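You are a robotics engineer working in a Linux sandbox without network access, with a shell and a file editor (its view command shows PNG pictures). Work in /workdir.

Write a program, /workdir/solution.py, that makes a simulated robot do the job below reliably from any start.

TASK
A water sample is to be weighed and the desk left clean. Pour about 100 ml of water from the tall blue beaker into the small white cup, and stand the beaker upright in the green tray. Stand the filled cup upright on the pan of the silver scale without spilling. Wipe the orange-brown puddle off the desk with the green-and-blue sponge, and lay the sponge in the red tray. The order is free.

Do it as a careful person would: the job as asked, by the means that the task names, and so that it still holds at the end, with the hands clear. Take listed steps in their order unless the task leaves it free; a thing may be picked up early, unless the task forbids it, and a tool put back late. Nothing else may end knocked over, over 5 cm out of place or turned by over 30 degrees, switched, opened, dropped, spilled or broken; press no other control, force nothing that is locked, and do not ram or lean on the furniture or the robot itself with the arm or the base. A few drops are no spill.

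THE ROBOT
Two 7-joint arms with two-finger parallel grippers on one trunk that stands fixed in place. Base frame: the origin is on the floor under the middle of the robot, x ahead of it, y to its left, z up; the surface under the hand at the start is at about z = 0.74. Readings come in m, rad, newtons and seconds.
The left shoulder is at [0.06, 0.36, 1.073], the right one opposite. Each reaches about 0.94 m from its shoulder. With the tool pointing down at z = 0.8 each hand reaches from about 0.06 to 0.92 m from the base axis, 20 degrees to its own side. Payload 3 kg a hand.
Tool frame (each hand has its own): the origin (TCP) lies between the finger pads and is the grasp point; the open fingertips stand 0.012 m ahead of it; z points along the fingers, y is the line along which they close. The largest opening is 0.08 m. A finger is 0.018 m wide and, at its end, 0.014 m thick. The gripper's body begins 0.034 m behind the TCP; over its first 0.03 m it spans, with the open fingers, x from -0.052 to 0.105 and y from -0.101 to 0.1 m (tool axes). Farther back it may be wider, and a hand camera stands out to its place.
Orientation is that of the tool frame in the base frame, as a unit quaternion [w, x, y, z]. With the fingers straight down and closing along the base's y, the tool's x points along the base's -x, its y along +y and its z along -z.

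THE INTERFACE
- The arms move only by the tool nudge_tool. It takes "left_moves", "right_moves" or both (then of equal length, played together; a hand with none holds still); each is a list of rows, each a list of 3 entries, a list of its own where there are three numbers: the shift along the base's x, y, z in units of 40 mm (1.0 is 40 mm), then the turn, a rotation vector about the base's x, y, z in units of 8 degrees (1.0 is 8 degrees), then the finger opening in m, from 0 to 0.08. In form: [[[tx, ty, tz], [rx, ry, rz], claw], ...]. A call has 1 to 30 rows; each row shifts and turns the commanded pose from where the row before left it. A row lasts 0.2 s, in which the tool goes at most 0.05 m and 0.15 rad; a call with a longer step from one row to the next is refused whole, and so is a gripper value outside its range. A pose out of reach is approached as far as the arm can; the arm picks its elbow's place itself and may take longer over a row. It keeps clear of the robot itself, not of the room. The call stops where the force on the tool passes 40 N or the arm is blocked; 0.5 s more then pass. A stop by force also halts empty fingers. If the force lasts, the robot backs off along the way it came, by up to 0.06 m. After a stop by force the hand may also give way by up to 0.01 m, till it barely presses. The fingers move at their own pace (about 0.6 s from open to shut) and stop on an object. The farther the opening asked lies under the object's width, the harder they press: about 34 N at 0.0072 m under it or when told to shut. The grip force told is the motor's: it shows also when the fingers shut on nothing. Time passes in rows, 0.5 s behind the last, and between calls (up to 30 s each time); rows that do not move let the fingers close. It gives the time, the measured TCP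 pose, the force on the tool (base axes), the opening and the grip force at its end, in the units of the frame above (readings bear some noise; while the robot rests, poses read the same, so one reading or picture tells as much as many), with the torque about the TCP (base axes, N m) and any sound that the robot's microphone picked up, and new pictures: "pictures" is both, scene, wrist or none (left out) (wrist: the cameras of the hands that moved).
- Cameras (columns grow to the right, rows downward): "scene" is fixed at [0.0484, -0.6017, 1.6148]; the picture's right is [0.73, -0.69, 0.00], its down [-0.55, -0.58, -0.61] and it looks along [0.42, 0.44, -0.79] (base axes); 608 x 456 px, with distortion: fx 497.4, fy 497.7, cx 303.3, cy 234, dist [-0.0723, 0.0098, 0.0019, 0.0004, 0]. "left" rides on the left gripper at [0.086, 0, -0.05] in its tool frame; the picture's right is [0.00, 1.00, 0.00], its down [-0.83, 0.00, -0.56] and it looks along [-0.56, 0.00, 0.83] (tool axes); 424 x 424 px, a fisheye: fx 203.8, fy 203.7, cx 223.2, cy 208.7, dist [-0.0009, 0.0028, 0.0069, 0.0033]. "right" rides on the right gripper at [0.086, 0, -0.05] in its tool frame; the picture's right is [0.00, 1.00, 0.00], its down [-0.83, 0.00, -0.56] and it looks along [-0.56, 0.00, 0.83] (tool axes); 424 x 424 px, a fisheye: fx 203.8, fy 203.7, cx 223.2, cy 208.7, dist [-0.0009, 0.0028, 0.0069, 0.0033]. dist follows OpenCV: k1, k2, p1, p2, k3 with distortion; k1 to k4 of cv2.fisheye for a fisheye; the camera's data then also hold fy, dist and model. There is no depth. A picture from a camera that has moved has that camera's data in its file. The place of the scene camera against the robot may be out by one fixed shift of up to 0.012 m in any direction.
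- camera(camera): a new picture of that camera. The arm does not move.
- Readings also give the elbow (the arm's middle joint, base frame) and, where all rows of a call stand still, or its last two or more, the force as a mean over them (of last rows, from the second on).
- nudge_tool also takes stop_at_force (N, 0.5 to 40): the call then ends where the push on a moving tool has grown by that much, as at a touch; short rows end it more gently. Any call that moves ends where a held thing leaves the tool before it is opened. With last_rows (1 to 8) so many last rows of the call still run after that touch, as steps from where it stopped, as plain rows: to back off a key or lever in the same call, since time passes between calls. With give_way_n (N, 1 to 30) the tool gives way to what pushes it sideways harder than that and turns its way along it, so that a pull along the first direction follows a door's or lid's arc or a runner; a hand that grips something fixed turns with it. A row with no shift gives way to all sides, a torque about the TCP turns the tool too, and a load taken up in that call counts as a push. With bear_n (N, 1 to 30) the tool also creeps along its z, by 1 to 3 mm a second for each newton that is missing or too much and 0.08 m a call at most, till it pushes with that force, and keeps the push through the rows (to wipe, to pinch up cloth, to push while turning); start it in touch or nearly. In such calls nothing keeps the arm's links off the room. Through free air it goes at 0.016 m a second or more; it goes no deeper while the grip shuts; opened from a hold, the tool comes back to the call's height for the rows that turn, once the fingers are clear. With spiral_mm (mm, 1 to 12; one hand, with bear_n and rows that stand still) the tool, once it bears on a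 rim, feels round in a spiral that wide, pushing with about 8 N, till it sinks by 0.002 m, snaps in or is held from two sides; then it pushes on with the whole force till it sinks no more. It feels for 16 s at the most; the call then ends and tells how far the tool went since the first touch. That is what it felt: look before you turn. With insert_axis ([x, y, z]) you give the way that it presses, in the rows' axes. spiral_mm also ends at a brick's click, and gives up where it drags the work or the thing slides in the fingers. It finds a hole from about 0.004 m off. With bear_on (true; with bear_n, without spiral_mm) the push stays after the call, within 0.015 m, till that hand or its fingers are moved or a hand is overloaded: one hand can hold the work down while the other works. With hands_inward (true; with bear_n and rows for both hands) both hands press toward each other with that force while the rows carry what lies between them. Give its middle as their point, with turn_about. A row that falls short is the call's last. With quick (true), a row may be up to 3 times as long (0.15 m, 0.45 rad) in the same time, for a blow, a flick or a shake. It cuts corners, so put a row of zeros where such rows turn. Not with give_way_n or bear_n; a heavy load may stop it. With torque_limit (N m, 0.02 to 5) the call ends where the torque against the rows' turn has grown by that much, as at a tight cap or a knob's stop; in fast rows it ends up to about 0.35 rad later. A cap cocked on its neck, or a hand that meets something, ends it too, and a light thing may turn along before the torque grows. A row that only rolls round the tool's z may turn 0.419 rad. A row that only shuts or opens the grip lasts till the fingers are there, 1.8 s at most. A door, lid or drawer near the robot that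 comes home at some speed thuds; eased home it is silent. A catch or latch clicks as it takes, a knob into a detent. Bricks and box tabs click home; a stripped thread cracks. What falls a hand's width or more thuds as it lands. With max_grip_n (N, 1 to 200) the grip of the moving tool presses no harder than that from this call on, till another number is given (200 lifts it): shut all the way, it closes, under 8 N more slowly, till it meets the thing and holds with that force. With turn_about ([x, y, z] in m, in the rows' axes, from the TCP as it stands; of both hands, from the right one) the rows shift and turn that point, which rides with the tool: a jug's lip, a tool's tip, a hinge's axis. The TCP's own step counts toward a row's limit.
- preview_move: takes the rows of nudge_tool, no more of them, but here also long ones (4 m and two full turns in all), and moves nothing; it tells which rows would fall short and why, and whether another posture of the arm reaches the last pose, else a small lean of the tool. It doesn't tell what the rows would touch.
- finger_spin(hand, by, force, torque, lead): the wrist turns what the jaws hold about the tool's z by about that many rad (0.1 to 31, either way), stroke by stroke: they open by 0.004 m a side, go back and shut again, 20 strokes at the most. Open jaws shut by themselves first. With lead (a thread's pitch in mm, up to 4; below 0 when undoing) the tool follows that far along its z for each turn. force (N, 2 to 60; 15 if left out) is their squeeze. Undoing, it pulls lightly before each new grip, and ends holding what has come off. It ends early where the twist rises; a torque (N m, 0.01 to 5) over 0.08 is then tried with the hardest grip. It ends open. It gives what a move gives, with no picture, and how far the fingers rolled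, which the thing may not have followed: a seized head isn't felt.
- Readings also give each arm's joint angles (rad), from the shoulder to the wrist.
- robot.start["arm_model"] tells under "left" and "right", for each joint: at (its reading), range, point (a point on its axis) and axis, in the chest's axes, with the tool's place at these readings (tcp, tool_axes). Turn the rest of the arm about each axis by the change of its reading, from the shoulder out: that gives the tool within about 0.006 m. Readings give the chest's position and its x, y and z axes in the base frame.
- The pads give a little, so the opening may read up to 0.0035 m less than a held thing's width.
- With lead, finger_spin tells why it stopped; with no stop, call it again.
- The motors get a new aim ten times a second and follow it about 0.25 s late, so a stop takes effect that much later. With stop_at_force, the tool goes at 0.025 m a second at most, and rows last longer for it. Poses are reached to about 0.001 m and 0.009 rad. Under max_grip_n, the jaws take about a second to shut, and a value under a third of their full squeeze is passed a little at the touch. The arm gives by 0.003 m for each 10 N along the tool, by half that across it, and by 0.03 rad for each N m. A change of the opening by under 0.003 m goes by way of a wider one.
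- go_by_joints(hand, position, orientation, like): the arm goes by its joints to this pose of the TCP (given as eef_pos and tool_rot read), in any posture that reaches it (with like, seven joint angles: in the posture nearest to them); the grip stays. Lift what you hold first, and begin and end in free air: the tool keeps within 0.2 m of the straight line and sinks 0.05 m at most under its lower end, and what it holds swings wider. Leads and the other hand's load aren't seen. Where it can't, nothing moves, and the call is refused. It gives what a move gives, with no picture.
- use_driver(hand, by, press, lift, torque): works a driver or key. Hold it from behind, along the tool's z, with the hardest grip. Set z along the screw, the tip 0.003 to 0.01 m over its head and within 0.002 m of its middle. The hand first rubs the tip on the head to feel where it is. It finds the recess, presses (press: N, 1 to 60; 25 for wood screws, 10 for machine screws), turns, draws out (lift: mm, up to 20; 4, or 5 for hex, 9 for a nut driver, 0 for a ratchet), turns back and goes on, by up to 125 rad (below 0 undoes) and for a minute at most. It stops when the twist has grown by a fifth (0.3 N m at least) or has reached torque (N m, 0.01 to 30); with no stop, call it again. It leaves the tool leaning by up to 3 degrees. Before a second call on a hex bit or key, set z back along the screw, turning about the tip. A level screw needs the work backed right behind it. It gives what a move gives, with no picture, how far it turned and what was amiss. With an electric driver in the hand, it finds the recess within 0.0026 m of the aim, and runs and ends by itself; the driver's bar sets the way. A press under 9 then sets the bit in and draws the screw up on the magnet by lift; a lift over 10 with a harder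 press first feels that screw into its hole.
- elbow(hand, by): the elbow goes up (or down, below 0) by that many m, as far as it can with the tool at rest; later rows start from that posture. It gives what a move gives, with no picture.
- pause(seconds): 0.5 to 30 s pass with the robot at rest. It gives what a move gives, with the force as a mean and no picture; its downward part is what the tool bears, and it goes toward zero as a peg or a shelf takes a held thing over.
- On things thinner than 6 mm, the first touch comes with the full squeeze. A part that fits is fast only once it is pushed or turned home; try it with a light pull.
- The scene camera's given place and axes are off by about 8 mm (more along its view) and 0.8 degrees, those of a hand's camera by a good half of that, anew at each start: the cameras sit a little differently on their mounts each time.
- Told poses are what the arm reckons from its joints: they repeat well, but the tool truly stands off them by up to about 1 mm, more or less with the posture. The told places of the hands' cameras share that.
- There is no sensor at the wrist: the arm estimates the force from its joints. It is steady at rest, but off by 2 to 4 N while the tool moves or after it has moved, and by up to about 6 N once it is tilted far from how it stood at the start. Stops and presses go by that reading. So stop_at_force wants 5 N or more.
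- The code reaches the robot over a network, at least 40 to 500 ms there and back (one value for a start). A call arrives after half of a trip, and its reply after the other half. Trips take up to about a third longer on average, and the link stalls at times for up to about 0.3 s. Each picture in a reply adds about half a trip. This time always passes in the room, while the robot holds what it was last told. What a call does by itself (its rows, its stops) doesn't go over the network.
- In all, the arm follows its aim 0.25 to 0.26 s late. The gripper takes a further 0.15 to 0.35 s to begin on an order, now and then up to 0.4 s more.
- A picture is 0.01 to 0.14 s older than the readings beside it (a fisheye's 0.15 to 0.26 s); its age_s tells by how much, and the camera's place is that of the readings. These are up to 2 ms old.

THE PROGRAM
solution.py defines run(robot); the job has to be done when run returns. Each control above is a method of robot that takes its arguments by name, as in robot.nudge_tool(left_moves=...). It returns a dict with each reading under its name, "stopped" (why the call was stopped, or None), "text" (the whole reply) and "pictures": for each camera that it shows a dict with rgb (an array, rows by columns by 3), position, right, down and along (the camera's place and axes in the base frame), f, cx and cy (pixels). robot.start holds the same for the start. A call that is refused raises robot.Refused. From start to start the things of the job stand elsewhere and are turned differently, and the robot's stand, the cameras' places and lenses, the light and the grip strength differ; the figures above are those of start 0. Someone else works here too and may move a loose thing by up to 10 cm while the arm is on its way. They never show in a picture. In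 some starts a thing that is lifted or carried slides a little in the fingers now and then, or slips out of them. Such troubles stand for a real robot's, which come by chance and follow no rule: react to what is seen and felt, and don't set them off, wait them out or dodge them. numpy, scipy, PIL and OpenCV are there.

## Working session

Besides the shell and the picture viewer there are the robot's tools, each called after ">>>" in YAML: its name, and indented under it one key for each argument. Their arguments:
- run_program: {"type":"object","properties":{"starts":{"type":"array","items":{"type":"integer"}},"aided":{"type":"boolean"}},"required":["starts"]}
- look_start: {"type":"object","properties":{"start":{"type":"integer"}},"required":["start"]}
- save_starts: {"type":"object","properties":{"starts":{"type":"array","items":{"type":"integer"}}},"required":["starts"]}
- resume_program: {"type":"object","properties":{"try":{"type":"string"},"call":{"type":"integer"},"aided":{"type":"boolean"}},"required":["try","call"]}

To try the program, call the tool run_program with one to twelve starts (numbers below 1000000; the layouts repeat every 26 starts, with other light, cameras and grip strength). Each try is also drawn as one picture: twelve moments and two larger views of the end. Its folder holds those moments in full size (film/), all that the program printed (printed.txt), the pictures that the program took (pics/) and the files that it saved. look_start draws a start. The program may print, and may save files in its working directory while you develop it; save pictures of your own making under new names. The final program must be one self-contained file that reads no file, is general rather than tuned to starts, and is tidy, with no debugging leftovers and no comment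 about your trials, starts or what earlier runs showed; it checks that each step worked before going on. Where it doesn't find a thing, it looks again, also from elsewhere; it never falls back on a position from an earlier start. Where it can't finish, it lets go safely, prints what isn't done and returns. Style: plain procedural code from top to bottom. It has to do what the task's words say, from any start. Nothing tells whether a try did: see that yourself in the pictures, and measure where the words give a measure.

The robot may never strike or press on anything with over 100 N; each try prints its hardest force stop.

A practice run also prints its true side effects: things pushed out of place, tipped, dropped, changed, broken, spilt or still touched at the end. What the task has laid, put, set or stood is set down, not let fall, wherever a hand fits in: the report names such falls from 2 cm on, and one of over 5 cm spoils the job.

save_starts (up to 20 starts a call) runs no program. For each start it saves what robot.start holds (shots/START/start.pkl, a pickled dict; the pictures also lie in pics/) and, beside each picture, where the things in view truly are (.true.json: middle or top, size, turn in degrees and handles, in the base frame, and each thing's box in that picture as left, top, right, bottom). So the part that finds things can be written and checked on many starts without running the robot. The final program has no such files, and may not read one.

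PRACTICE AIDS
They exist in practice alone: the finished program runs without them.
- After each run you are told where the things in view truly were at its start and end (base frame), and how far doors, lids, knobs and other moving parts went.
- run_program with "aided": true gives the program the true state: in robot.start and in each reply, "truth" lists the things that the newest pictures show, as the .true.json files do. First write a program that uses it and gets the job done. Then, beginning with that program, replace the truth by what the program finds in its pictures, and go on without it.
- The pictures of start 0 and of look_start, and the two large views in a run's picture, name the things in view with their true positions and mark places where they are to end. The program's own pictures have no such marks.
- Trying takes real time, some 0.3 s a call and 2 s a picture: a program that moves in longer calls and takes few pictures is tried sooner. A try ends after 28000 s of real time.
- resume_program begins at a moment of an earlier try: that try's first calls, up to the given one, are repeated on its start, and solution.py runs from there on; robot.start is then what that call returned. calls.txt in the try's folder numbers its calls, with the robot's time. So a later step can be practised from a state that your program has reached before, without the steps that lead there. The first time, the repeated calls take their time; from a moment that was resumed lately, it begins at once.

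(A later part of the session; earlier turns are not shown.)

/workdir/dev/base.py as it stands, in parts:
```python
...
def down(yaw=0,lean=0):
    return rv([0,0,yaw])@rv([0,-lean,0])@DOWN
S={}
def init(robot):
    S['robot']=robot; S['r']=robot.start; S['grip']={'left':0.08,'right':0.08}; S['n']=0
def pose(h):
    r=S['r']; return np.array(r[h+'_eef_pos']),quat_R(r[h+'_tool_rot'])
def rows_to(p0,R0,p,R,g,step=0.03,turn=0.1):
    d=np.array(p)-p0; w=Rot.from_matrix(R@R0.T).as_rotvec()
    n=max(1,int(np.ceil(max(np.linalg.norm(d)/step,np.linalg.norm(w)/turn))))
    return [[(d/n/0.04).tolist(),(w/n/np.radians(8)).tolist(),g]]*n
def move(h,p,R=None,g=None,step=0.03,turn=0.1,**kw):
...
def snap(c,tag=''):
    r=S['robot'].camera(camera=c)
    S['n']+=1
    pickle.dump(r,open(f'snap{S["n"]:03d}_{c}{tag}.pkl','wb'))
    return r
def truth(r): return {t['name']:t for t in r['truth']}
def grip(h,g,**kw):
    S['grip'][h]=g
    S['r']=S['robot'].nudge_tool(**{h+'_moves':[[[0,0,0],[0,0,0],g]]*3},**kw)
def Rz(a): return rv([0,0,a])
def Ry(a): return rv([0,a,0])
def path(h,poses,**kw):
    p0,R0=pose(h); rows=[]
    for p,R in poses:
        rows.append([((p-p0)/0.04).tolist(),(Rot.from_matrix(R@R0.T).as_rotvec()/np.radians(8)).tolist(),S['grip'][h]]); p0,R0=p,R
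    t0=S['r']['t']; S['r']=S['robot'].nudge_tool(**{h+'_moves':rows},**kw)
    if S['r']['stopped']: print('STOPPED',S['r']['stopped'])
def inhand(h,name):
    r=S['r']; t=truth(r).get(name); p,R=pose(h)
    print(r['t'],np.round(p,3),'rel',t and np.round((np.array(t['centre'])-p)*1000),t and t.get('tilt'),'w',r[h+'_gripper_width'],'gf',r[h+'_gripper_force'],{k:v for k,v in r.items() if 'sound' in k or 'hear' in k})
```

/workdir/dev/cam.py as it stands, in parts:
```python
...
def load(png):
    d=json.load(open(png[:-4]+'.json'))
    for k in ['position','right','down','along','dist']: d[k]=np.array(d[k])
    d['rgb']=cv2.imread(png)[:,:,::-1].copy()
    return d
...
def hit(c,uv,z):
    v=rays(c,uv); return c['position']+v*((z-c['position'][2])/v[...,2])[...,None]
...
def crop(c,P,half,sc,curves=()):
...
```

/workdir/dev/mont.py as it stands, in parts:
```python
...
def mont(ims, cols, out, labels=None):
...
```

>>> run_program:
  starts: [26,52,78,156,182,208,234,286]
  aided: true

```text
start 26: the program ran to its end; ended at 57 s after 19 calls; force stops 0; side effects: blue beaker is still touched; sponge was laid on the spill, not wiped over it; picture: runs/008_start26/film.png
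truly, at the start (base frame, m): blue beaker middle [0.531, -0.28, 0.8], turned 72.0 degrees; small white cup middle [0.503, -0.09, 0.779], turned 159.0 degrees; green pass tray middle [0.402, -0.456, 0.752], turned -179.0 degrees; kitchen scale pan top [0.568, 0.219, 0.758], turned -90.0 degrees; sponge middle [0.351, 0.105, 0.756]; red rework tray middle [0.65, -0.011, 0.752], turned 90.0 degrees; small monitor middle [0.659, -0.355, 0.932], turned 90.0 degrees; kitchen scale middle [0.55, 0.219, 0.749], turned -90.0 degrees; kitchen scale tare button middle [0.464, 0.164, 0.759], slid to -0.0 (shut 0.0, open 0.002); wire spool middle [0.798, -0.005, 0.755], turned 90.0 degrees
truly, at the end (base frame, m): blue beaker middle [0.504, -0.251, 0.857], turned 74.0 degrees; small white cup middle [0.503, -0.09, 0.779], turned 159.0 degrees; green pass tray middle [0.402, -0.456, 0.752], turned -179.0 degrees; kitchen scale pan top [0.568, 0.219, 0.758], turned -90.0 degrees; sponge middle [0.351, 0.105, 0.756]; red rework tray middle [0.65, -0.011, 0.752], turned 90.0 degrees; small monitor middle [0.659, -0.355, 0.932], turned 90.0 degrees; guide rail middle [0.778, -0.15, 0.751], turned 98.0 degrees; kitchen scale tare button middle [0.464, 0.164, 0.759], slid to -0.0 (shut 0.0, open 0.002); kitchen scale middle [0.55, 0.219, 0.749], turned -90.0 degrees; wire spool middle [0.798, -0.005, 0.755], turned 90.0 degrees
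truly, parts that move: kitchen scale tare button slides from 0 (shut) to 2 (open) mm: -0 at the start, -0 to -0 on the way, -0 at the end
grip 37.8 [-21.57916353   0.17993844  38.64294662   0.        ]

start 52: the program ran to its end; ended at 59 s after 19 calls; force stops 0; side effects: blue beaker is still touched; sponge was laid on the spill, not wiped over it; picture: runs/008_start52/film.png
truly, at the start (base frame, m): blue beaker middle [0.531, -0.28, 0.8], turned 72.0 degrees; small white cup middle [0.503, -0.09, 0.779], turned 159.0 degrees; green pass tray middle [0.402, -0.456, 0.752], turned -179.0 degrees; kitchen scale pan top [0.568, 0.219, 0.758], turned -90.0 degrees; sponge middle [0.351, 0.105, 0.756]; red rework tray middle [0.65, -0.011, 0.752], turned 90.0 degrees; small monitor middle [0.659, -0.355, 0.932], turned 90.0 degrees; kitchen scale middle [0.55, 0.219, 0.749], turned -90.0 degrees; kitchen scale tare button middle [0.464, 0.164, 0.759], slid to -0.0 (shut 0.0, open 0.002); wire spool middle [0.798, -0.005, 0.755], turned 90.0 degrees
truly, at the end (base frame, m): blue beaker middle [0.504, -0.25, 0.858], turned 76.0 degrees; small white cup middle [0.503, -0.09, 0.779], turned 159.0 degrees; green pass tray middle [0.402, -0.456, 0.752], turned -179.0 degrees; kitchen scale pan top [0.568, 0.219, 0.758], turned -90.0 degrees; sponge middle [0.351, 0.105, 0.756]; red rework tray middle [0.65, -0.011, 0.752], turned 90.0 degrees; small monitor middle [0.659, -0.355, 0.932], turned 90.0 degrees; guide rail middle [0.778, -0.15, 0.751], turned 98.0 degrees; kitchen scale tare button middle [0.464, 0.164, 0.759], slid to -0.0 (shut 0.0, open 0.002); kitchen scale middle [0.55, 0.219, 0.749], turned -90.0 degrees;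 wire spool middle [0.798, -0.005, 0.755], turned 90.0 degrees
truly, parts that move: kitchen scale tare button slides from 0 (shut) to 2 (open) mm: -0 at the start, -0 to -0 on the way, -0 at the end
grip 22.2 [-21.46022523  -0.856892    37.6472372    0.        ]
1 24.9 change [3. 0. 1. 0.] 0.0631

start 78: the program ran to its end; ended at 58 s after 19 calls; force stops 0; side effects: blue beaker is still touched; sponge was laid on the spill, not wiped over it; picture: runs/008_start78/film.png
truly, at the start (base frame, m): blue beaker middle [0.531, -0.28, 0.8], turned 72.0 degrees; small white cup middle [0.503, -0.09, 0.779], turned 159.0 degrees; green pass tray middle [0.402, -0.456, 0.752], turned -179.0 degrees; kitchen scale pan top [0.568, 0.219, 0.758], turned -90.0 degrees; sponge middle [0.351, 0.105, 0.756]; red rework tray middle [0.65, -0.011, 0.752], turned 90.0 degrees; small monitor middle [0.659, -0.355, 0.932], turned 90.0 degrees; kitchen scale middle [0.55, 0.219, 0.749], turned -90.0 degrees; kitchen scale tare button middle [0.464, 0.164, 0.759], slid to -0.0 (shut 0.0, open 0.002)
truly, at the end (base frame, m): blue beaker middle [0.503, -0.252, 0.857], turned 75.0 degrees; small white cup middle [0.503, -0.09, 0.779], turned 159.0 degrees; green pass tray middle [0.402, -0.456, 0.752], turned -179.0 degrees; kitchen scale pan top [0.568, 0.219, 0.758], turned -90.0 degrees; sponge middle [0.351, 0.105, 0.756]; red rework tray middle [0.65, -0.011, 0.752], turned 90.0 degrees; small monitor middle [0.659, -0.355, 0.932], turned 90.0 degrees; guide rail middle [0.778, -0.15, 0.751], turned 98.0 degrees; kitchen scale tare button middle [0.464, 0.164, 0.759], slid to -0.0 (shut 0.0, open 0.002); kitchen scale middle [0.55, 0.219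, 0.749], turned -90.0 degrees; wire spool middle [0.798, -0.005, 0.755], turned 90.0 degrees
truly, parts that move: kitchen scale tare button slides from 0 (shut) to 2 (open) mm: -0 at the start, -0 to -0 on the way, -0 at the end
grip 35.7 [-21.88433955   0.29437102  37.62511167   1.        ]

start 156: the program ran to its end; ended at 58 s after 19 calls; force stops 0; side effects: blue beaker is still touched; sponge was laid on the spill, not wiped over it; picture: runs/008_start156/film.png
truly, at the start (base frame, m): blue beaker middle [0.531, -0.28, 0.8], turned 72.0 degrees; small white cup middle [0.503, -0.09, 0.779], turned 159.0 degrees; green pass tray middle [0.402, -0.456, 0.752], turned -179.0 degrees; kitchen scale pan top [0.568, 0.219, 0.758], turned -90.0 degrees; sponge middle [0.351, 0.105, 0.756]; red rework tray middle [0.65, -0.011, 0.752], turned 90.0 degrees; small monitor middle [0.659, -0.355, 0.932], turned 90.0 degrees; kitchen scale middle [0.55, 0.219, 0.749], turned -90.0 degrees; kitchen scale tare button middle [0.464, 0.164, 0.759], slid to -0.0 (shut 0.0, open 0.002); wire spool middle [0.798, -0.005, 0.755], turned 90.0 degrees; guide rail middle [0.778, -0.15, 0.751], turned 98.0 degrees
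truly, at the end (base frame, m): blue beaker middle [0.504, -0.251, 0.857], turned 76.0 degrees; small white cup middle [0.503, -0.09, 0.779], turned 159.0 degrees; green pass tray middle [0.402, -0.456, 0.752], turned -179.0 degrees; kitchen scale pan top [0.568, 0.219, 0.758], turned -90.0 degrees; sponge middle [0.351, 0.105, 0.756]; red rework tray middle [0.65, -0.011, 0.752], turned 90.0 degrees; small monitor middle [0.659, -0.355, 0.932], turned 90.0 degrees; guide rail middle [0.778, -0.15, 0.751], turned 98.0 degrees; kitchen scale tare button middle [0.464, 0.164, 0.759], slid to -0.0 (shut 0.0, open 0.002); kitchen scale middle [0.55, 0.219, 0.749], turned -90.0 degrees; wire spool middle [0.798, -0.005, 0.755], turned 90.0 degrees
truly, parts that move: kitchen scale tare button slides from 0 (shut) to 2 (open) mm: -0 at the start, -0 to -0 on the way, -0 at the end
grip 21.1 [-21.26597178   0.15837681  36.83182538   0.        ]

start 182: the program ran to its end; ended at 59 s after 19 calls; force stops 0; side effects: blue beaker is still touched; sponge was laid on the spill, not wiped over it; picture: runs/008_start182/film.png
truly, at the start (base frame, m): blue beaker middle [0.531, -0.28, 0.8], turned 72.0 degrees; small white cup middle [0.503, -0.09, 0.779], turned 159.0 degrees; green pass tray middle [0.402, -0.456, 0.752], turned -179.0 degrees; kitchen scale pan top [0.568, 0.219, 0.758], turned -90.0 degrees; sponge middle [0.351, 0.105, 0.756]; red rework tray middle [0.65, -0.011, 0.752], turned 90.0 degrees; small monitor middle [0.659, -0.355, 0.932], turned 90.0 degrees; kitchen scale middle [0.55, 0.219, 0.749], turned -90.0 degrees; kitchen scale tare button middle [0.464, 0.164, 0.759], slid to -0.0 (shut 0.0, open 0.002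)
truly, at the end (base frame, m): blue beaker middle [0.504, -0.249, 0.859], turned 72.0 degrees; small white cup middle [0.503, -0.09, 0.779], turned 159.0 degrees; green pass tray middle [0.402, -0.456, 0.752], turned -179.0 degrees; kitchen scale pan top [0.568, 0.219, 0.758], turned -90.0 degrees; sponge middle [0.351, 0.105, 0.756]; red rework tray middle [0.65, -0.011, 0.752], turned 90.0 degrees; small monitor middle [0.659, -0.355, 0.932], turned 90.0 degrees; guide rail middle [0.778, -0.15, 0.751], turned 98.0 degrees; kitchen scale tare button middle [0.464, 0.164, 0.759], slid to -0.0 (shut 0.0, open 0.002); kitchen scale middle [0.55, 0.219, 0.749], turned -90.0 degrees; wire spool middle [0.798, -0.005, 0.755], turned 90.0 degrees
truly, parts that move: kitchen scale tare button slides from 0 (shut) to 2 (open) mm: -0 at the start, -0 to -0 on the way, -0 at the end
grip 39.4 [-20.18362059  -0.5457137   37.14382393   0.        ]

start 208: the program ran to its end; ended at 57 s after 19 calls; force stops 0; side effects: blue beaker is still touched; sponge was laid on the spill, not wiped over it; picture: runs/008_start208/film.png
truly, at the start (base frame, m): blue beaker middle [0.531, -0.28, 0.8], turned 72.0 degrees; small white cup middle [0.503, -0.09, 0.779], turned 159.0 degrees; green pass tray middle [0.402, -0.456, 0.752], turned -179.0 degrees; kitchen scale pan top [0.568, 0.219, 0.758], turned -90.0 degrees; sponge middle [0.351, 0.105, 0.756]; red rework tray middle [0.65, -0.011, 0.752], turned 90.0 degrees; small monitor middle [0.659, -0.355, 0.932], turned 90.0 degrees; kitchen scale middle [0.55, 0.219, 0.749], turned -90.0 degrees; kitchen scale tare button middle [0.464, 0.164, 0.759], slid to -0.0 (shut 0.0, open 0.002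); guide rail middle [0.778, -0.15, 0.751], turned 98.0 degrees; wire spool middle [0.798, -0.005, 0.755], turned 90.0 degrees
truly, at the end (base frame, m): blue beaker middle [0.503, -0.249, 0.858], turned 72.0 degrees; small white cup middle [0.503, -0.09, 0.779], turned 159.0 degrees; green pass tray middle [0.402, -0.456, 0.752], turned -179.0 degrees; kitchen scale pan top [0.568, 0.219, 0.758], turned -90.0 degrees; sponge middle [0.351, 0.105, 0.756]; red rework tray middle [0.65, -0.011, 0.752], turned 90.0 degrees; small monitor middle [0.659, -0.355, 0.932], turned 90.0 degrees; guide rail middle [0.778, -0.15, 0.751], turned 98.0 degrees; kitchen scale tare button middle [0.464, 0.164, 0.759], slid to -0.0 (shut 0.0, open 0.002); kitchen scale middle [0.55, 0.219, 0.749], turned -90.0 degrees; wire spool middle [0.798, -0.005, 0.755], turned 90.0 degrees
truly, parts that move: kitchen scale tare button slides from 0 (shut) to 2 (open) mm: -0 at the start, -0 to -0 on the way, -0 at the end
grip 40.7 [-21.26898628  -0.16872914  37.77435311   0.        ]

start 234: the program ran to its end; ended at 57 s after 19 calls; force stops 0; side effects: blue beaker is still touched; sponge was laid on the spill, not wiped over it; picture: runs/008_start234/film.png
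truly, at the start (base frame, m): blue beaker middle [0.531, -0.28, 0.8], turned 72.0 degrees; small white cup middle [0.503, -0.09, 0.779], turned 159.0 degrees; green pass tray middle [0.402, -0.456, 0.752], turned -179.0 degrees; kitchen scale pan top [0.568, 0.219, 0.758], turned -90.0 degrees; sponge middle [0.351, 0.105, 0.756]; red rework tray middle [0.65, -0.011, 0.752], turned 90.0 degrees; small monitor middle [0.659, -0.355, 0.932], turned 90.0 degrees; kitchen scale middle [0.55, 0.219, 0.749], turned -90.0 degrees; kitchen scale tare button middle [0.464, 0.164, 0.759], slid to -0.0 (shut 0.0, open 0.002); wire spool middle [0.798, -0.005, 0.755], turned 90.0 degrees
truly, at the end (base frame, m): blue beaker middle [0.503, -0.25, 0.857], turned 72.0 degrees; small white cup middle [0.503, -0.09, 0.779], turned 159.0 degrees; green pass tray middle [0.402, -0.456, 0.752], turned -179.0 degrees; kitchen scale pan top [0.568, 0.219, 0.758], turned -90.0 degrees; sponge middle [0.351, 0.105, 0.756]; red rework tray middle [0.65, -0.011, 0.752], turned 90.0 degrees; small monitor middle [0.659, -0.355, 0.932], turned 90.0 degrees; guide rail middle [0.778, -0.15, 0.751], turned 98.0 degrees; kitchen scale tare button middle [0.464, 0.164, 0.759], slid to -0.0 (shut 0.0, open 0.002); kitchen scale middle [0.55, 0.219, 0.749], turned -90.0 degrees; wire spool middle [0.798, -0.005, 0.755], turned 90.0 degrees
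truly, parts that move: kitchen scale tare button slides from 0 (shut) to 2 (open) mm: -0 at the start, -0 to -0 on the way, -0 at the end
grip 37.0 [-21.43876143   0.09541396  37.66842716   0.        ]

start 286: the program ran to its end; ended at 57 s after 19 calls; force stops 0; side effects: blue beaker is still touched; sponge was laid on the spill, not wiped over it; picture: runs/008_start286/film.png
truly, at the start (base frame, m): blue beaker middle [0.531, -0.28, 0.8], turned 72.0 degrees; small white cup middle [0.503, -0.09, 0.779], turned 159.0 degrees; green pass tray middle [0.402, -0.456, 0.752], turned -179.0 degrees; kitchen scale pan top [0.568, 0.219, 0.758], turned -90.0 degrees; sponge middle [0.351, 0.105, 0.756]; red rework tray middle [0.65, -0.011, 0.752], turned 90.0 degrees; small monitor middle [0.659, -0.355, 0.932], turned 90.0 degrees; kitchen scale middle [0.55, 0.219, 0.749], turned -90.0 degrees; kitchen scale tare button middle [0.464, 0.164, 0.759], slid to -0.0 (shut 0.0, open 0.002); wire spool middle [0.798, -0.005, 0.755], turned 90.0 degrees
truly, at the end (base frame, m): blue beaker middle [0.503, -0.249, 0.857], turned 73.0 degrees; small white cup middle [0.503, -0.09, 0.779], turned 159.0 degrees; green pass tray middle [0.402, -0.456, 0.752], turned -179.0 degrees; kitchen scale pan top [0.568, 0.219, 0.758], turned -90.0 degrees; sponge middle [0.351, 0.105, 0.756]; red rework tray middle [0.65, -0.011, 0.752], turned 90.0 degrees; small monitor middle [0.659, -0.355, 0.932], turned 90.0 degrees; guide rail middle [0.778, -0.15, 0.751], turned 98.0 degrees; kitchen scale tare button middle [0.464, 0.164, 0.759], slid to -0.0 (shut 0.0, open 0.002); kitchen scale middle [0.55, 0.219, 0.749], turned -90.0 degrees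; wire spool middle [0.798, -0.005, 0.755], turned 90.0 degrees
truly, parts that move: kitchen scale tare button slides from 0 (shut) to 2 (open) mm: -0 at the start, -0 to -0 on the way, -0 at the end
grip 38.0 [-21.14006227   0.3137084   37.13622698   0.        ]
```

```bash
cd /workdir; cat > dev/e6.py <<'E'
def run(robot):
    init(robot); S['grip']['right']=0.0
    G=Ry(-np.radians(32))@down(np.pi)
    inhand('right','blue beaker')
    rows=rows_to(*pose('right'),[0.45,-0.2,0.98],Rz(-np.pi/2)@G,0.0,0.015,0.06); print(len(rows))
    S['r']=robot.nudge_tool(right_moves=rows[:22]); print(S['r']['stopped']); inhand('right','blue beaker')
    for r in rows[22:]:
        S['r']=robot.nudge_tool(right_moves=[r]); print(S['r']['stopped']); inhand('right','blue beaker')
E
cat dev/base.py dev/e6.py > solution.py
```

```text
(no output)
```

>>> resume_program:
  try: "006_start26"
  call: 10
  aided: true

```text
start 26: the program ran to its end; ended at 31 s after 6 calls; force stops 0; side effects: spilled 6 ml or g; blue beaker was dropped, not set down; sponge was laid on the spill, not wiped over it; something was spilt; picture: runs/009_start26/film.png
truly, at the start (base frame, m): blue beaker middle [0.531, -0.28, 0.8], turned 72.0 degrees; small white cup middle [0.503, -0.09, 0.779], turned 159.0 degrees; green pass tray middle [0.402, -0.456, 0.752], turned -179.0 degrees; kitchen scale pan top [0.568, 0.219, 0.758], turned -90.0 degrees; sponge middle [0.351, 0.105, 0.756]; red rework tray middle [0.65, -0.011, 0.752], turned 90.0 degrees; small monitor middle [0.659, -0.355, 0.932], turned 90.0 degrees; kitchen scale middle [0.55, 0.219, 0.749], turned -90.0 degrees; kitchen scale tare button middle [0.464, 0.164, 0.759], slid to -0.0 (shut 0.0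, open 0.002); wire spool middle [0.798, -0.005, 0.755], turned 90.0 degrees
truly, at the end (base frame, m): blue beaker middle [0.485, -0.192, 0.8], turned -11.0 degrees; small white cup middle [0.503, -0.09, 0.779], turned 159.0 degrees; green pass tray middle [0.402, -0.456, 0.752], turned -179.0 degrees; kitchen scale pan top [0.568, 0.219, 0.758], turned -90.0 degrees; sponge middle [0.351, 0.105, 0.756]; red rework tray middle [0.65, -0.011, 0.752], turned 90.0 degrees; small monitor middle [0.659, -0.355, 0.932], turned 90.0 degrees; kitchen scale tare button middle [0.464, 0.164, 0.759], slid to -0.0 (shut 0.0, open 0.002); kitchen scale middle [0.55, 0.219, 0.749], turned -90.0 degrees; guide rail middle [0.778, -0.15, 0.751], turned 98.0 degrees
truly, parts that move: kitchen scale tare button slides from 0 (shut) to 2 (open) mm: -0 at the start, -0 to -0 on the way, -0 at the end
20.9 [ 0.529 -0.28   0.904] rel [  2.   1. -43.] 0 w 0.0637 gf 38.3 {}
27
None
25.9 [ 0.464 -0.214  0.966] rel [  1.  -3. -42.] 1 w 0.063 gf 34.9 {}
None
26.7 [ 0.461 -0.211  0.968] rel [  1.  -3. -42.] 1 w 0.063 gf 35.2 {}
None
27.4 [ 0.459 -0.208  0.971] rel [  0.  -3. -42.] 1 w 0.063 gf 35.0 {}
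None
28.2 [ 0.456 -0.205  0.974] rel [ -0.  -3. -42.] 1 w 0.063 gf 35.2 {}
stopped in row 1 (right hand): the held thing left the tool; the commanded pose is now the measured one
30.1 [ 0.453 -0.202  0.977] rel [  32.   10. -177.] 0 w 0.0 gf 30.0 {'heard': 'thud'}
None
30.8 [ 0.45  -0.199  0.979] rel [  35.    7. -179.] 0 w 0.0 gf 29.7 {}
```

```bash
cd /workdir; cat > dev/e6.py <<'E'
def run(robot):
    init(robot); S['grip']['right']=0.0
    G=Ry(-np.radians(32))@down(np.pi)
    inhand('right','blue beaker')
    for p in [[0.5,-0.28,0.855],[0.46,-0.28,0.855],[0.42,-0.28,0.855],[0.42,-0.24,0.855],[0.42,-0.2,0.855],[0.42,-0.28,0.855],[0.5,-0.28,0.855],[0.42,-0.2,0.855]]:
        move('right',p,G,step=0.008); inhand('right','blue beaker')
        if S['r']['right_gripper_width']<0.03: break
E
cat dev/base.py dev/e6.py > solution.py
```

```text
(no output)
```

>>> resume_program:
  try: "006_start26"
  call: 10
  aided: true

```text
start 26: the program ran to its end; ended at 39 s after 8 calls; force stops 0; side effects: blue beaker is still touched; sponge was laid on the spill, not wiped over it; picture: runs/010_start26/film.png
truly, at the start (base frame, m): blue beaker middle [0.531, -0.28, 0.8], turned 72.0 degrees; small white cup middle [0.503, -0.09, 0.779], turned 159.0 degrees; green pass tray middle [0.402, -0.456, 0.752], turned -179.0 degrees; kitchen scale pan top [0.568, 0.219, 0.758], turned -90.0 degrees; sponge middle [0.351, 0.105, 0.756]; red rework tray middle [0.65, -0.011, 0.752], turned 90.0 degrees; small monitor middle [0.659, -0.355, 0.932], turned 90.0 degrees; kitchen scale middle [0.55, 0.219, 0.749], turned -90.0 degrees; kitchen scale tare button middle [0.464, 0.164, 0.759], slid to -0.0 (shut 0.0, open 0.002); wire spool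 middle [0.798, -0.005, 0.755], turned 90.0 degrees
truly, at the end (base frame, m): blue beaker middle [0.422, -0.2, 0.812], turned 72.0 degrees; small white cup middle [0.503, -0.09, 0.779], turned 159.0 degrees; green pass tray middle [0.402, -0.456, 0.752], turned -179.0 degrees; kitchen scale pan top [0.568, 0.219, 0.758], turned -90.0 degrees; sponge middle [0.351, 0.105, 0.756]; red rework tray middle [0.65, -0.011, 0.752], turned 90.0 degrees; small monitor middle [0.659, -0.355, 0.932], turned 90.0 degrees; guide rail middle [0.778, -0.15, 0.751], turned 98.0 degrees; kitchen scale tare button middle [0.464, 0.164, 0.759], slid to -0.0 (shut 0.0, open 0.002); kitchen scale middle [0.55, 0.219, 0.749], turned -90.0 degrees; wire spool middle [0.798, -0.005, 0.755], turned 90.0 degrees
truly, parts that move: kitchen scale tare button slides from 0 (shut) to 2 (open) mm: -0 at the start, -0 to -0 on the way, -0 at the end
20.9 [ 0.529 -0.28   0.904] rel [  2.   1. -43.] 0 w 0.0637 gf 38.3 {}
23.1 [ 0.499 -0.28   0.855] rel [  1.  -0. -43.] 1 w 0.0637 gf 37.6 {}
24.7 [ 0.461 -0.28   0.855] rel [  1.  -0. -42.] 0 w 0.0637 gf 37.9 {}
26.4 [ 0.42  -0.279  0.855] rel [  2.  -1. -42.] 0 w 0.0637 gf 37.7 {}
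28.0 [ 0.42  -0.24   0.855] rel [  2.  -1. -43.] 0 w 0.0637 gf 37.9 {}
29.8 [ 0.421 -0.2    0.855] rel [  1.   0. -42.] 0 w 0.0637 gf 37.5 {}
32.4 [ 0.42  -0.28   0.855] rel [  1.  -1. -42.] 0 w 0.0637 gf 37.8 {}
35.1 [ 0.5   -0.281  0.855] rel [  1.  -0. -43.] 0 w 0.0637 gf 37.9 {}
38.9 [ 0.42  -0.2    0.855] rel [  2.  -0. -43.] 0 w 0.0637 gf 37.7 {}
```

```bash
cd /workdir; cat > dev/e6.py <<'E'
def run(robot):
    init(robot); S['grip']['right']=0.0
    G=Ry(-np.radians(32))@down(np.pi)
    rows=rows_to(*pose('right'),[0.45,-0.2,0.98],Rz(-np.pi/2)@G,0.0,0.015,0.06)
    S['r']=robot.nudge_tool(right_moves=rows[:22]); inhand('right','blue beaker'); print(truth(S['r'])['blue beaker'])
    snap('right')
    S['r']=robot.pause(seconds=6); inhand('right','blue beaker')
    for r in rows[22:]:
        S['r']=robot.nudge_tool(right_moves=[r],max_grip_n=18); inhand('right','blue beaker')
    for p in [[0.45,-0.25,0.98],[0.45,-0.2,1.0],[0.45,-0.3,0.98]]:
        move('right',p,step=0.008); inhand('right','blue beaker')
E
cat dev/base.py dev/e6.py > solution.py
```

```text
(no output)
```

>>> resume_program:
  try: "006_start26"
  call: 10
  aided: true

```text
start 26: the program ran to its end; ended at 45 s after 11 calls; force stops 0; side effects: spilled 14 ml or g; blue beaker was dropped, not set down; sponge was laid on the spill, not wiped over it; something was spilt; picture: runs/011_start26/film.png
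truly, at the start (base frame, m): blue beaker middle [0.531, -0.28, 0.8], turned 72.0 degrees; small white cup middle [0.503, -0.09, 0.779], turned 159.0 degrees; green pass tray middle [0.402, -0.456, 0.752], turned -179.0 degrees; kitchen scale pan top [0.568, 0.219, 0.758], turned -90.0 degrees; sponge middle [0.351, 0.105, 0.756]; red rework tray middle [0.65, -0.011, 0.752], turned 90.0 degrees; small monitor middle [0.659, -0.355, 0.932], turned 90.0 degrees; kitchen scale middle [0.55, 0.219, 0.749], turned -90.0 degrees; kitchen scale tare button middle [0.464, 0.164, 0.759], slid to -0.0 (shut 0.0, open 0.002); wire spool middle [0.798, -0.005, 0.755], turned 90.0 degrees
truly, at the end (base frame, m): blue beaker middle [0.414, -0.201, 0.8], turned 1.0 degrees; small white cup middle [0.503, -0.09, 0.779], turned 159.0 degrees; green pass tray middle [0.402, -0.456, 0.752], turned -179.0 degrees; kitchen scale pan top [0.568, 0.219, 0.758], turned -90.0 degrees; sponge middle [0.351, 0.105, 0.756]; red rework tray middle [0.65, -0.011, 0.752], turned 90.0 degrees; small monitor middle [0.659, -0.355, 0.932], turned 90.0 degrees; kitchen scale tare button middle [0.464, 0.164, 0.759], slid to -0.0 (shut 0.0, open 0.002); kitchen scale middle [0.55, 0.219, 0.749], turned -90.0 degrees; guide rail middle [0.778, -0.15, 0.751], turned 98.0 degrees
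truly, parts that move: kitchen scale tare button slides from 0 (shut) to 2 (open) mm: -0 at the start, -0 to -0 on the way, -0 at the end
25.9 [ 0.465 -0.214  0.966] rel [  0.  -2. -42.] 0 w 0.0637 gf 37.6 {}
{'name': 'blue beaker', 'centre': [0.465, -0.216, 0.923], 'size': [0.066, 0.064, 0.12], 'yaw': -2.0, 'tilt': 0, 'foot_top_z': [0.863, 0.984]}
32.6 [ 0.465 -0.214  0.965] rel [  0.  -2. -42.] 0 w 0.0637 gf 38.1 {}
33.9 [ 0.462 -0.211  0.968] rel [  0.  -2. -42.] 0 w 0.064 gf 20.1 {}
34.6 [ 0.459 -0.209  0.971] rel [ -0.  -1. -42.] 0 w 0.064 gf 19.9 {}
35.4 [ 0.457 -0.205  0.974] rel [ -1.  -2. -42.] 0 w 0.064 gf 20.2 {}
37.3 [ 0.454 -0.202  0.976] rel [ -40.    1. -176.] 0 w 0.0426 gf 0.5 {'heard': 'thud'}
38.0 [ 0.45  -0.199  0.979] rel [ -36.   -2. -179.] 0 w 0.0264 gf 0.0 {}
40.0 [ 0.451 -0.25   0.98 ] rel [ -37.   49. -180.] 0 w 0.0 gf 12.4 {}
42.0 [ 0.45 -0.2   1.  ] rel [ -36.   -2. -200.] 0 w 0.0 gf 12.1 {}
45.2 [ 0.45  -0.3    0.981] rel [ -36.   99. -181.] 0 w 0.0 gf 12.2 {}
```

```bash
cd /workdir; cat > dev/vol.py <<'E'
import numpy as np
def held(th,r0=0.022,r1=0.0305,h=0.116):
    z=(np.arange(200)+.5)/200*h; r=r0+(r1-r0)*z/h
    x=np.clip((r1-(h-z)/np.tan(np.radians(th)))/r,-1,1)
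    return ((np.arccos(x)-x*np.sqrt(1-x*x))*r*r).sum()*h/200*1e6
if __name__=='__main__':
    for t in [1,45,50,52,55,60,65,70,74,76,78,80,85]: print(t,round(held(t),1),end='; ')
E
python3 dev/vol.py
cat > dev/e7.py <<'E'
G=Ry(-np.radians(35))@down(np.pi); depth=0.017; short=0.002
lip_in=np.array([0.0325+short,0,depth]); psi=-np.pi/2
def at(c,th,u0,gap=0.008):
    a=np.radians(th+4.3)
    cl=np.interp(th,[30,50],[0.014,gap])
    H=max(0.03+0.12*np.cos(a)-0.078,(cl+(0.036+u0)*np.cos(a))/np.sin(a) if th>30 else 0)
    u=min(u0,(H*np.sin(a)-cl)/np.cos(a)-0.036) if th<=30 else u0
    B=Rz(psi)@Ry(np.radians(th)); lip=np.array([c[0],c[1],0.818+H])+Rz(psi)@[u,0,0]
    return lip-B@lip_in,B@G
def prepare(robot):
    T=truth(robot.start)
    b=np.array(T['blue beaker']['centre']); c=np.array(T['small white cup']['centre'])
    move('right',[0.36,-0.3,1.15],down(),step=0.045)
    move('left',[0.40,0.35,1.1],down(),step=0.045)
    move('right',[0.40,-0.3,1.05],down(np.pi/2),turn=0.14)
    move('right',[0.42,-0.3,1.0],down(np.pi*0.99),turn=0.14)
    tcp=np.array([b[0]-short,b[1],0.86-depth])
    move('right',tcp+[-0.02,0,0.06],G)
    move('right',tcp+[0,0,0.04],G)
    move('right',tcp,G,step=0.008)
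    grip('right',0.0); snap('right','_before')
    move('right',tcp+[0,0,0.11],G,step=0.008)
    move('right',[0.47,-0.2,0.95],Rz(psi)@G,step=0.015,turn=0.06)
    p,R=at(c,0,-0.01); move('right',[p[0],p[1],0.95],R,step=0.015)
    move('right',p,R,step=0.015); inhand('right','blue beaker')
def trial(robot,up,top,hold,back,u0,gap=0.008):
    S['grip']['right']=0.0
    T=truth(snap('left')); c=np.array(T['small white cup']['centre']); s=np.array([0.568,0.219,0.758])
    path('right',[at(c,t,u0,gap) for t in np.arange(3,43,3)])
    ths=list(np.arange(top,42,-up)[::-1])+[top]*hold+list(np.arange(top-back,38,-back))
    path('right',[at(c,t,u0,gap) for t in ths]); r=snap('right','_poured')
    print('EXP',up,top,hold,back,u0,gap,[(t['centre'],t['tilt']) for t in r['truth'] if t['name'] in('blue beaker','small white cup')])
    path('right',[at(c,t,u0,gap) for t in np.arange(36,-1,-4)])
    p,R=pose('right'); move('right',[p[0],p[1],0.95],step=0.015)
    move('right',[0.402,-0.456,0.95],step=0.02)
    move('right',[0.402,-0.456,0.846],step=0.012); snap('right','_after')
    move('left',[c[0]-0.02,c[1],0.98],down(0,-0.3),step=0.04); r=snap('left','_cup'); c=np.array(truth(r)['small white cup']['centre'])
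    move('left',[c[0],c[1],0.85],down(0))
    move('left',[c[0],c[1],0.80],step=0.01)
    grip('left',0.0)
    move('left',[c[0],c[1],0.84],step=0.008)
    move('left',[s[0],s[1],0.84],step=0.015)
    move('left',[s[0],s[1],0.818],step=0.008)
    grip('left',0.08)
    move('left',[s[0],s[1],0.90],step=0.02); snap('left','_scale')
E
mk(){ cat dev/base.py dev/e7.py > solution.py; echo "def run(robot):
    init(robot); $1" >> solution.py; }; mk "prepare(robot); trial(robot,2,78,0,8,-0.010)"
```

```text
1 251.8; 45 173.2; 50 159.6; 52 153.6; 55 143.7; 60 124.3; 65 99.9; 70 70.2; 74 46.9; 76 36.0; 78 25.9; 80 16.9; 85 0.9; 
```

>>> run_program:
  starts: [0]
  aided: true

```text
start 0: the program crashed; ended at 47 s after 18 calls; force stops 0; side effects: blue beaker tipped; blue beaker is still touched; sponge was laid on the spill, not wiped over it; picture: runs/012_start0/film.png
truly, at the start (base frame, m): blue beaker middle [0.531, -0.28, 0.8], turned 72.0 degrees; small white cup middle [0.503, -0.09, 0.779], turned 159.0 degrees; green pass tray middle [0.402, -0.456, 0.752], turned -179.0 degrees; kitchen scale pan top [0.568, 0.219, 0.758], turned -90.0 degrees; sponge middle [0.351, 0.105, 0.756]; red rework tray middle [0.65, -0.011, 0.752], turned 90.0 degrees; small monitor middle [0.659, -0.355, 0.932], turned 90.0 degrees; kitchen scale middle [0.55, 0.219, 0.749], turned -90.0 degrees; kitchen scale tare button middle [0.464, 0.164, 0.759], slid to -0.0 (shut 0.0, open 0.002); wire spool middle [0.798, -0.005, 0.755], turned 90.0 degrees
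truly, at the end (base frame, m): blue beaker middle [0.503, -0.014, 0.833], turned -12.0 degrees; small white cup middle [0.503, -0.09, 0.779], turned 159.0 degrees; green pass tray middle [0.402, -0.456, 0.752], turned -179.0 degrees; kitchen scale pan top [0.568, 0.219, 0.758], turned -90.0 degrees; sponge middle [0.351, 0.105, 0.756]; red rework tray middle [0.65, -0.011, 0.752], turned 90.0 degrees; kitchen scale tare button middle [0.464, 0.164, 0.759], slid to -0.0 (shut 0.0, open 0.002); kitchen scale middle [0.55, 0.219, 0.749], turned -90.0 degrees; guide rail middle [0.778, -0.15, 0.751], turned 98.0 degrees; wire spool middle [0.798, -0.005, 0.755], turned 90.0 degrees; small monitor middle [0.659, -0.355, 0.932], turned 90.0 degrees
truly, parts that move: kitchen scale tare button slides from 0 (shut) to 2 (open) mm: -0 at the start, -0 to -0 on the way, -0 at the end
35.0 [ 0.504 -0.01   0.873] rel [ -1.  -2. -43.] 0 w 0.0638 gf 33.8 {}
EXP 2 78 0 8 -0.01 0.008 [([0.503, -0.014, 0.833], 46), ([0.503, -0.09, 0.779], 0)]
Traceback (most recent call last):
  File "solution.py", line 97, in run
    init(robot); prepare(robot); trial(robot,2,78,0,8,-0.010)
                                 ~~~~~^^^^^^^^^^^^^^^^^^^^^^^
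  File "solution.py", line 83, in trial
    path('right',[at(c,t,u0,gap) for t in np.arange(36,-1,-4)])
    ~~~~^^^^^^^^^^^^^^^^^^^^^^^^^^^^^^^^^^^^^^^^^^^^^^^^^^^^^^^
  File "solution.py", line 46, in path
    t0=S['r']['t']; S['r']=S['robot'].nudge_tool(**{h+'_moves':rows},**kw)
                           ~~~~~~~~~~~~~~~~~~~~~^^^^^^^^^^^^^^^^^^^^^^^^^^
Refused: row 1 steps farther than a row can; nothing moved
```

```bash
cd /workdir; cat runs/012_start0/calls.txt | tail -6; sed -i 's/np.arange(36,-1,-4)\])/np.linspace(ths[-1]-4,0,11)])/' dev/e7.py
cat > dev/mk.sh <<'E'
cd /workdir; cat dev/base.py dev/$1 > solution.py; echo "def run(robot):
    init(robot); $2" >> solution.py
E
cat > dev/pv.py <<'E'
import sys; sys.path.insert(0,'/workdir/dev')
from cam import *; from mont import mont
import glob
ims=[];L=[]
for n in sys.argv[1:]:
  d=glob.glob(f'/workdir/runs/{n}_*')[0]
  for tag,p,h in [('right_poured',[0.503,-0.08,0.81],150),('left_cup',[0.503,-0.06,0.77],100),('left_scale',[0.47,0.22,0.76],50)]:
    r=pickle.load(open(glob.glob(f'{d}/snap*{tag}.pkl')[0],'rb'))
    C=list(r['pictures'].values())[0]; ims.append(crop(C,p,h,150/h)); L.append(n)
mont(ims,6 if len(ims)>3 else 3,'/workdir/dev/v.png',L)
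E
bash dev/mk.sh e7.py "trial(robot,2,78,0,8,-0.010)"
```

```text
12 32.9 s nudge_tool
13 35.0 s nudge_tool
14 35.5 s camera
15 39.6 s nudge_tool
16 45.7 s nudge_tool
17 46.2 s camera
```

>>> resume_program:
  try: "012_start0"
  call: 14
  aided: true

```text
start 0: the program ran to its end; ended at 86 s after 20 calls; force stops 0; side effects: blue beaker is still touched; sponge was laid on the spill, not wiped over it; picture: runs/013_start0/film.png
truly, at the start (base frame, m): blue beaker middle [0.531, -0.28, 0.8], turned 72.0 degrees; small white cup middle [0.503, -0.09, 0.779], turned 159.0 degrees; green pass tray middle [0.402, -0.456, 0.752], turned -179.0 degrees; kitchen scale pan top [0.568, 0.219, 0.758], turned -90.0 degrees; sponge middle [0.351, 0.105, 0.756]; red rework tray middle [0.65, -0.011, 0.752], turned 90.0 degrees; small monitor middle [0.659, -0.355, 0.932], turned 90.0 degrees; kitchen scale middle [0.55, 0.219, 0.749], turned -90.0 degrees; kitchen scale tare button middle [0.464, 0.164, 0.759], slid to -0.0 (shut 0.0, open 0.002); wire spool middle [0.798, -0.005, 0.755], turned 90.0 degrees
truly, at the end (base frame, m): blue beaker middle [0.402, -0.458, 0.804], turned -18.0 degrees; small white cup middle [0.567, 0.218, 0.797], turned 159.0 degrees; green pass tray middle [0.402, -0.456, 0.752], turned -179.0 degrees; sponge middle [0.351, 0.105, 0.756]; red rework tray middle [0.65, -0.011, 0.752], turned 90.0 degrees; kitchen scale middle [0.55, 0.219, 0.749], turned -90.0 degrees; kitchen scale tare button middle [0.464, 0.164, 0.759], slid to -0.0 (shut 0.0, open 0.002); small monitor middle [0.659, -0.355, 0.932], turned 90.0 degrees; wire spool middle [0.798, -0.005, 0.755], turned 90.0 degrees
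truly, parts that move: kitchen scale tare button slides from 0 (shut) to 2 (open) mm: -0 at the start, -0 to -0 on the way, -0 at the end
EXP 2 78 0 8 -0.01 0.008 [([0.503, -0.014, 0.834], 46), ([0.503, -0.09, 0.779], 0)]
```

```bash
cd /workdir; bash dev/mk.sh e7.py "trial(robot,1,78,0,8,-0.006)"
```

```text
(no output)
```

>>> resume_program:
  try: "012_start0"
  call: 14
  aided: true

```text
start 0: the program crashed; ended at 41 s after 3 calls; force stops 0; side effects: blue beaker tipped; blue beaker is still touched; sponge was laid on the spill, not wiped over it; picture: runs/014_start0/film.png
truly, at the start (base frame, m): blue beaker middle [0.531, -0.28, 0.8], turned 72.0 degrees; small white cup middle [0.503, -0.09, 0.779], turned 159.0 degrees; green pass tray middle [0.402, -0.456, 0.752], turned -179.0 degrees; kitchen scale pan top [0.568, 0.219, 0.758], turned -90.0 degrees; sponge middle [0.351, 0.105, 0.756]; red rework tray middle [0.65, -0.011, 0.752], turned 90.0 degrees; small monitor middle [0.659, -0.355, 0.932], turned 90.0 degrees; kitchen scale middle [0.55, 0.219, 0.749], turned -90.0 degrees; kitchen scale tare button middle [0.464, 0.164, 0.759], slid to -0.0 (shut 0.0, open 0.002); wire spool middle [0.798, -0.005, 0.755], turned 90.0 degrees
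truly, at the end (base frame, m): blue beaker middle [0.503, -0.02, 0.838], turned -14.0 degrees; small white cup middle [0.503, -0.09, 0.779], turned 159.0 degrees; green pass tray middle [0.402, -0.456, 0.752], turned -179.0 degrees; kitchen scale pan top [0.568, 0.219, 0.758], turned -90.0 degrees; sponge middle [0.351, 0.105, 0.756]; red rework tray middle [0.65, -0.011, 0.752], turned 90.0 degrees; kitchen scale tare button middle [0.464, 0.164, 0.759], slid to -0.0 (shut 0.0, open 0.002); kitchen scale middle [0.55, 0.219, 0.749], turned -90.0 degrees; guide rail middle [0.778, -0.15, 0.751], turned 98.0 degrees; wire spool middle [0.798, -0.005, 0.755], turned 90.0 degrees; small monitor middle [0.659, -0.355, 0.932], turned 90.0 degrees
truly, parts that move: kitchen scale tare button slides from 0 (shut) to 2 (open) mm: -0 at the start, -0 to -0 on the way, -0 at the end
Traceback (most recent call last):
  File "solution.py", line 97, in run
    init(robot); trial(robot,1,78,0,8,-0.006)
                 ~~~~~^^^^^^^^^^^^^^^^^^^^^^^
  File "solution.py", line 81, in trial
    path('right',[at(c,t,u0,gap) for t in ths]); r=snap('right','_poured')
    ~~~~^^^^^^^^^^^^^^^^^^^^^^^^^^^^^^^^^^^^^^^
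  File "solution.py", line 46, in path
    t0=S['r']['t']; S['r']=S['robot'].nudge_tool(**{h+'_moves':rows},**kw)
                           ~~~~~~~~~~~~~~~~~~~~~^^^^^^^^^^^^^^^^^^^^^^^^^^
Refused: the rows must be a list of 1 to 30 entries
```

```bash
cd /workdir; python3 dev/pv.py 013
```

```text
(no output)
```

View /workdir/dev/v.png

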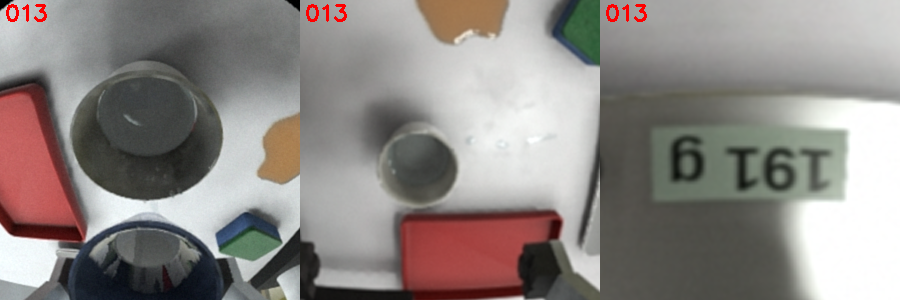

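```bash
cd /workdir; sed -n '/^def axes/,/^def circle/p' dev/cam.py | head -n -1 > dev/e8.py; cat dev/e7.py >> dev/e8.py; cat >> dev/e8.py <<'E'
def wipe(robot):
    move('left',[0.40,0.05,0.95],down()); r=snap('left','_w0'); C=r['pictures']['left']
    hsv=cv2.cvtColor(C['rgb'],cv2.COLOR_RGB2HSV); m=(hsv[...,0]>8)&(hsv[...,0]<22)&(hsv[...,1]>90)&(hsv[...,2]>80)
    v,u=np.nonzero(m); P=hit(C,np.c_[u,v],0.74); pc=np.median(P,0); P=P[np.linalg.norm(P-pc,axis=1)<0.07]; print('puddle',pc,P.min(0),P.max(0))
    k=np.array(truth(r)['sponge']['corners']); sc=k.mean(0); d=k[1]-k[0]; yaw=np.arctan2(d[1],d[0])
    move('left',[sc[0],sc[1],0.82],down(yaw)); move('left',[sc[0],sc[1],0.762],step=0.01)
    grip('left',0.0); print('w',S['r']['left_gripper_width'],S['r']['left_gripper_force']); snap('left','_w1')
    move('left',[sc[0],sc[1],0.79],step=0.01); inhand('left','sponge')
    x0=pc[0]
    move('left',[x0,pc[1]+0.085,0.79],down(0))
    move('left',[x0,pc[1]+0.085,0.764],step=0.01); inhand('left','sponge')
    for k,y in enumerate([-0.085,0.085,-0.085]):
        z=pose('left')[0][2]
        move('left',[x0,pc[1]+y,z],step=0.012,bear_n=5); inhand('left','sponge'); print(S['r']['left_force'])
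        move('left',[x0,pc[1]+y,0.79],step=0.012)
        move('left',[x0+0.03,pc[1]+0.02,0.90]); snap('left',f'_w{k+2}')
        move('left',[x0,pc[1]+y,0.79]); move('left',[x0,pc[1]+y,0.764],step=0.01)
    move('left',[x0,pc[1]+y,0.82]); move('left',[0.65,0.02,0.82],down(-np.pi/2))
    move('left',[0.65,0.02,0.775]); move('left',[0.65,0.02,0.755],step=0.003,stop_at_force=5); inhand('left','sponge')
    grip('left',0.08); move('left',[0.65,0.02,0.85]); snap('left','_w5')
    move('left',[0.42,0.0,0.95],down()); snap('left','_w6')
E
bash dev/mk.sh e8.py "trial(robot,3,85,0,8,-0.012); wipe(robot)"
```

```text
(no output)
```

>>> resume_program:
  try: "012_start0"
  call: 14
  aided: true

```text
start 0: the program ran to its end; ended at 156 s after 56 calls; force stops 0; side effects: blue beaker is still touched; picture: runs/015_start0/film.png
truly, at the start (base frame, m): blue beaker middle [0.531, -0.28, 0.8], turned 72.0 degrees; small white cup middle [0.503, -0.09, 0.779], turned 159.0 degrees; green pass tray middle [0.402, -0.456, 0.752], turned -179.0 degrees; kitchen scale pan top [0.568, 0.219, 0.758], turned -90.0 degrees; sponge middle [0.351, 0.105, 0.756]; red rework tray middle [0.65, -0.011, 0.752], turned 90.0 degrees; small monitor middle [0.659, -0.355, 0.932], turned 90.0 degrees; kitchen scale middle [0.55, 0.219, 0.749], turned -90.0 degrees; kitchen scale tare button middle [0.464, 0.164, 0.759], slid to -0.0 (shut 0.0, open 0.002); wire spool middle [0.798, -0.005, 0.755], turned 90.0 degrees
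truly, at the end (base frame, m): blue beaker middle [0.402, -0.457, 0.804], turned -17.0 degrees; small white cup middle [0.569, 0.219, 0.797], turned 159.0 degrees; green pass tray middle [0.402, -0.456, 0.752], turned -179.0 degrees; kitchen scale pan top [0.568, 0.219, 0.758], turned -90.0 degrees; sponge middle [0.65, 0.02, 0.76]; red rework tray middle [0.65, -0.011, 0.752], turned 90.0 degrees; kitchen scale tare button middle [0.464, 0.164, 0.759], slid to -0.0 (shut 0.0, open 0.002); small monitor middle [0.659, -0.355, 0.932], turned 90.0 degrees; kitchen scale middle [0.55, 0.219, 0.749], turned -90.0 degrees; wire spool middle [0.798, -0.005, 0.755], turned 90.0 degrees; guide rail middle [0.778, -0.15, 0.751], turned 98.0 degrees
truly, parts that move: kitchen scale tare button slides from 0 (shut) to 2 (open) mm: -0 at the start, -0 to -0 on the way, -0 at the end
EXP 3 85 0 8 -0.012 0.008 [([0.503, -0.013, 0.833], 45), ([0.503, -0.09, 0.779], 0)]
puddle [ 0.35293327 -0.04352832  0.74      ] [ 0.32356489 -0.08822445  0.74      ] [0.3927692  0.00235064 0.74      ]
w 0.0176 34.0
97.2 [0.351 0.105 0.789] rel [-1. -1. -7.] None w 0.0176 gf 33.7 {}
100.9 [0.353 0.042 0.765] rel [-1.  0. -7.] None w 0.0176 gf 34.3 {}
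105.0 [ 0.354 -0.128  0.761] rel [-1. -1. -4.] None w 0.0178 gf 33.7 {}
[-0.2, 4.2, 3.8]
117.2 [0.354 0.04  0.76 ] rel [-1. -1. -3.] None w 0.0178 gf 34.1 {}
[0.4, -5.2, 7.0]
128.7 [ 0.353 -0.128  0.76 ] rel [-0. -0. -3.] None w 0.0176 gf 34.3 {}
[1.0, 4.3, 5.1]
STOPPED stopped in row 6 (left hand): the force on the tool changed by as much as was asked; the commanded pose now lies on the row's line, as far along as the tool got
145.9 [0.65  0.02  0.766] rel [-0. -1. -5.] None w 0.0176 gf 33.9 {}
```

```bash
cd /workdir/dev; cat > t.py <<'E'
from cam import *; from mont import mont
import glob
ims=[];L=[]
d='../runs/015_start0'
for tag,p,h in [('right_poured',[0.503,-0.08,0.81],150),('left_cup',[0.503,-0.06,0.77],100),('left_scale',[0.47,0.22,0.76],50)]+[(f'_w{k}',None,212) for k in range(7)]:
    r=pickle.load(open(glob.glob(f'{d}/snap*{tag}.pkl')[0],'rb'))
    C=list(r['pictures'].values())[0]; ims.append(crop(C,p if p else C['position']+C['along'],h,170/h)); L.append(tag)
mont(ims,5,'v.png',L)
E
python3 t.py
```

```text
(no output)
```

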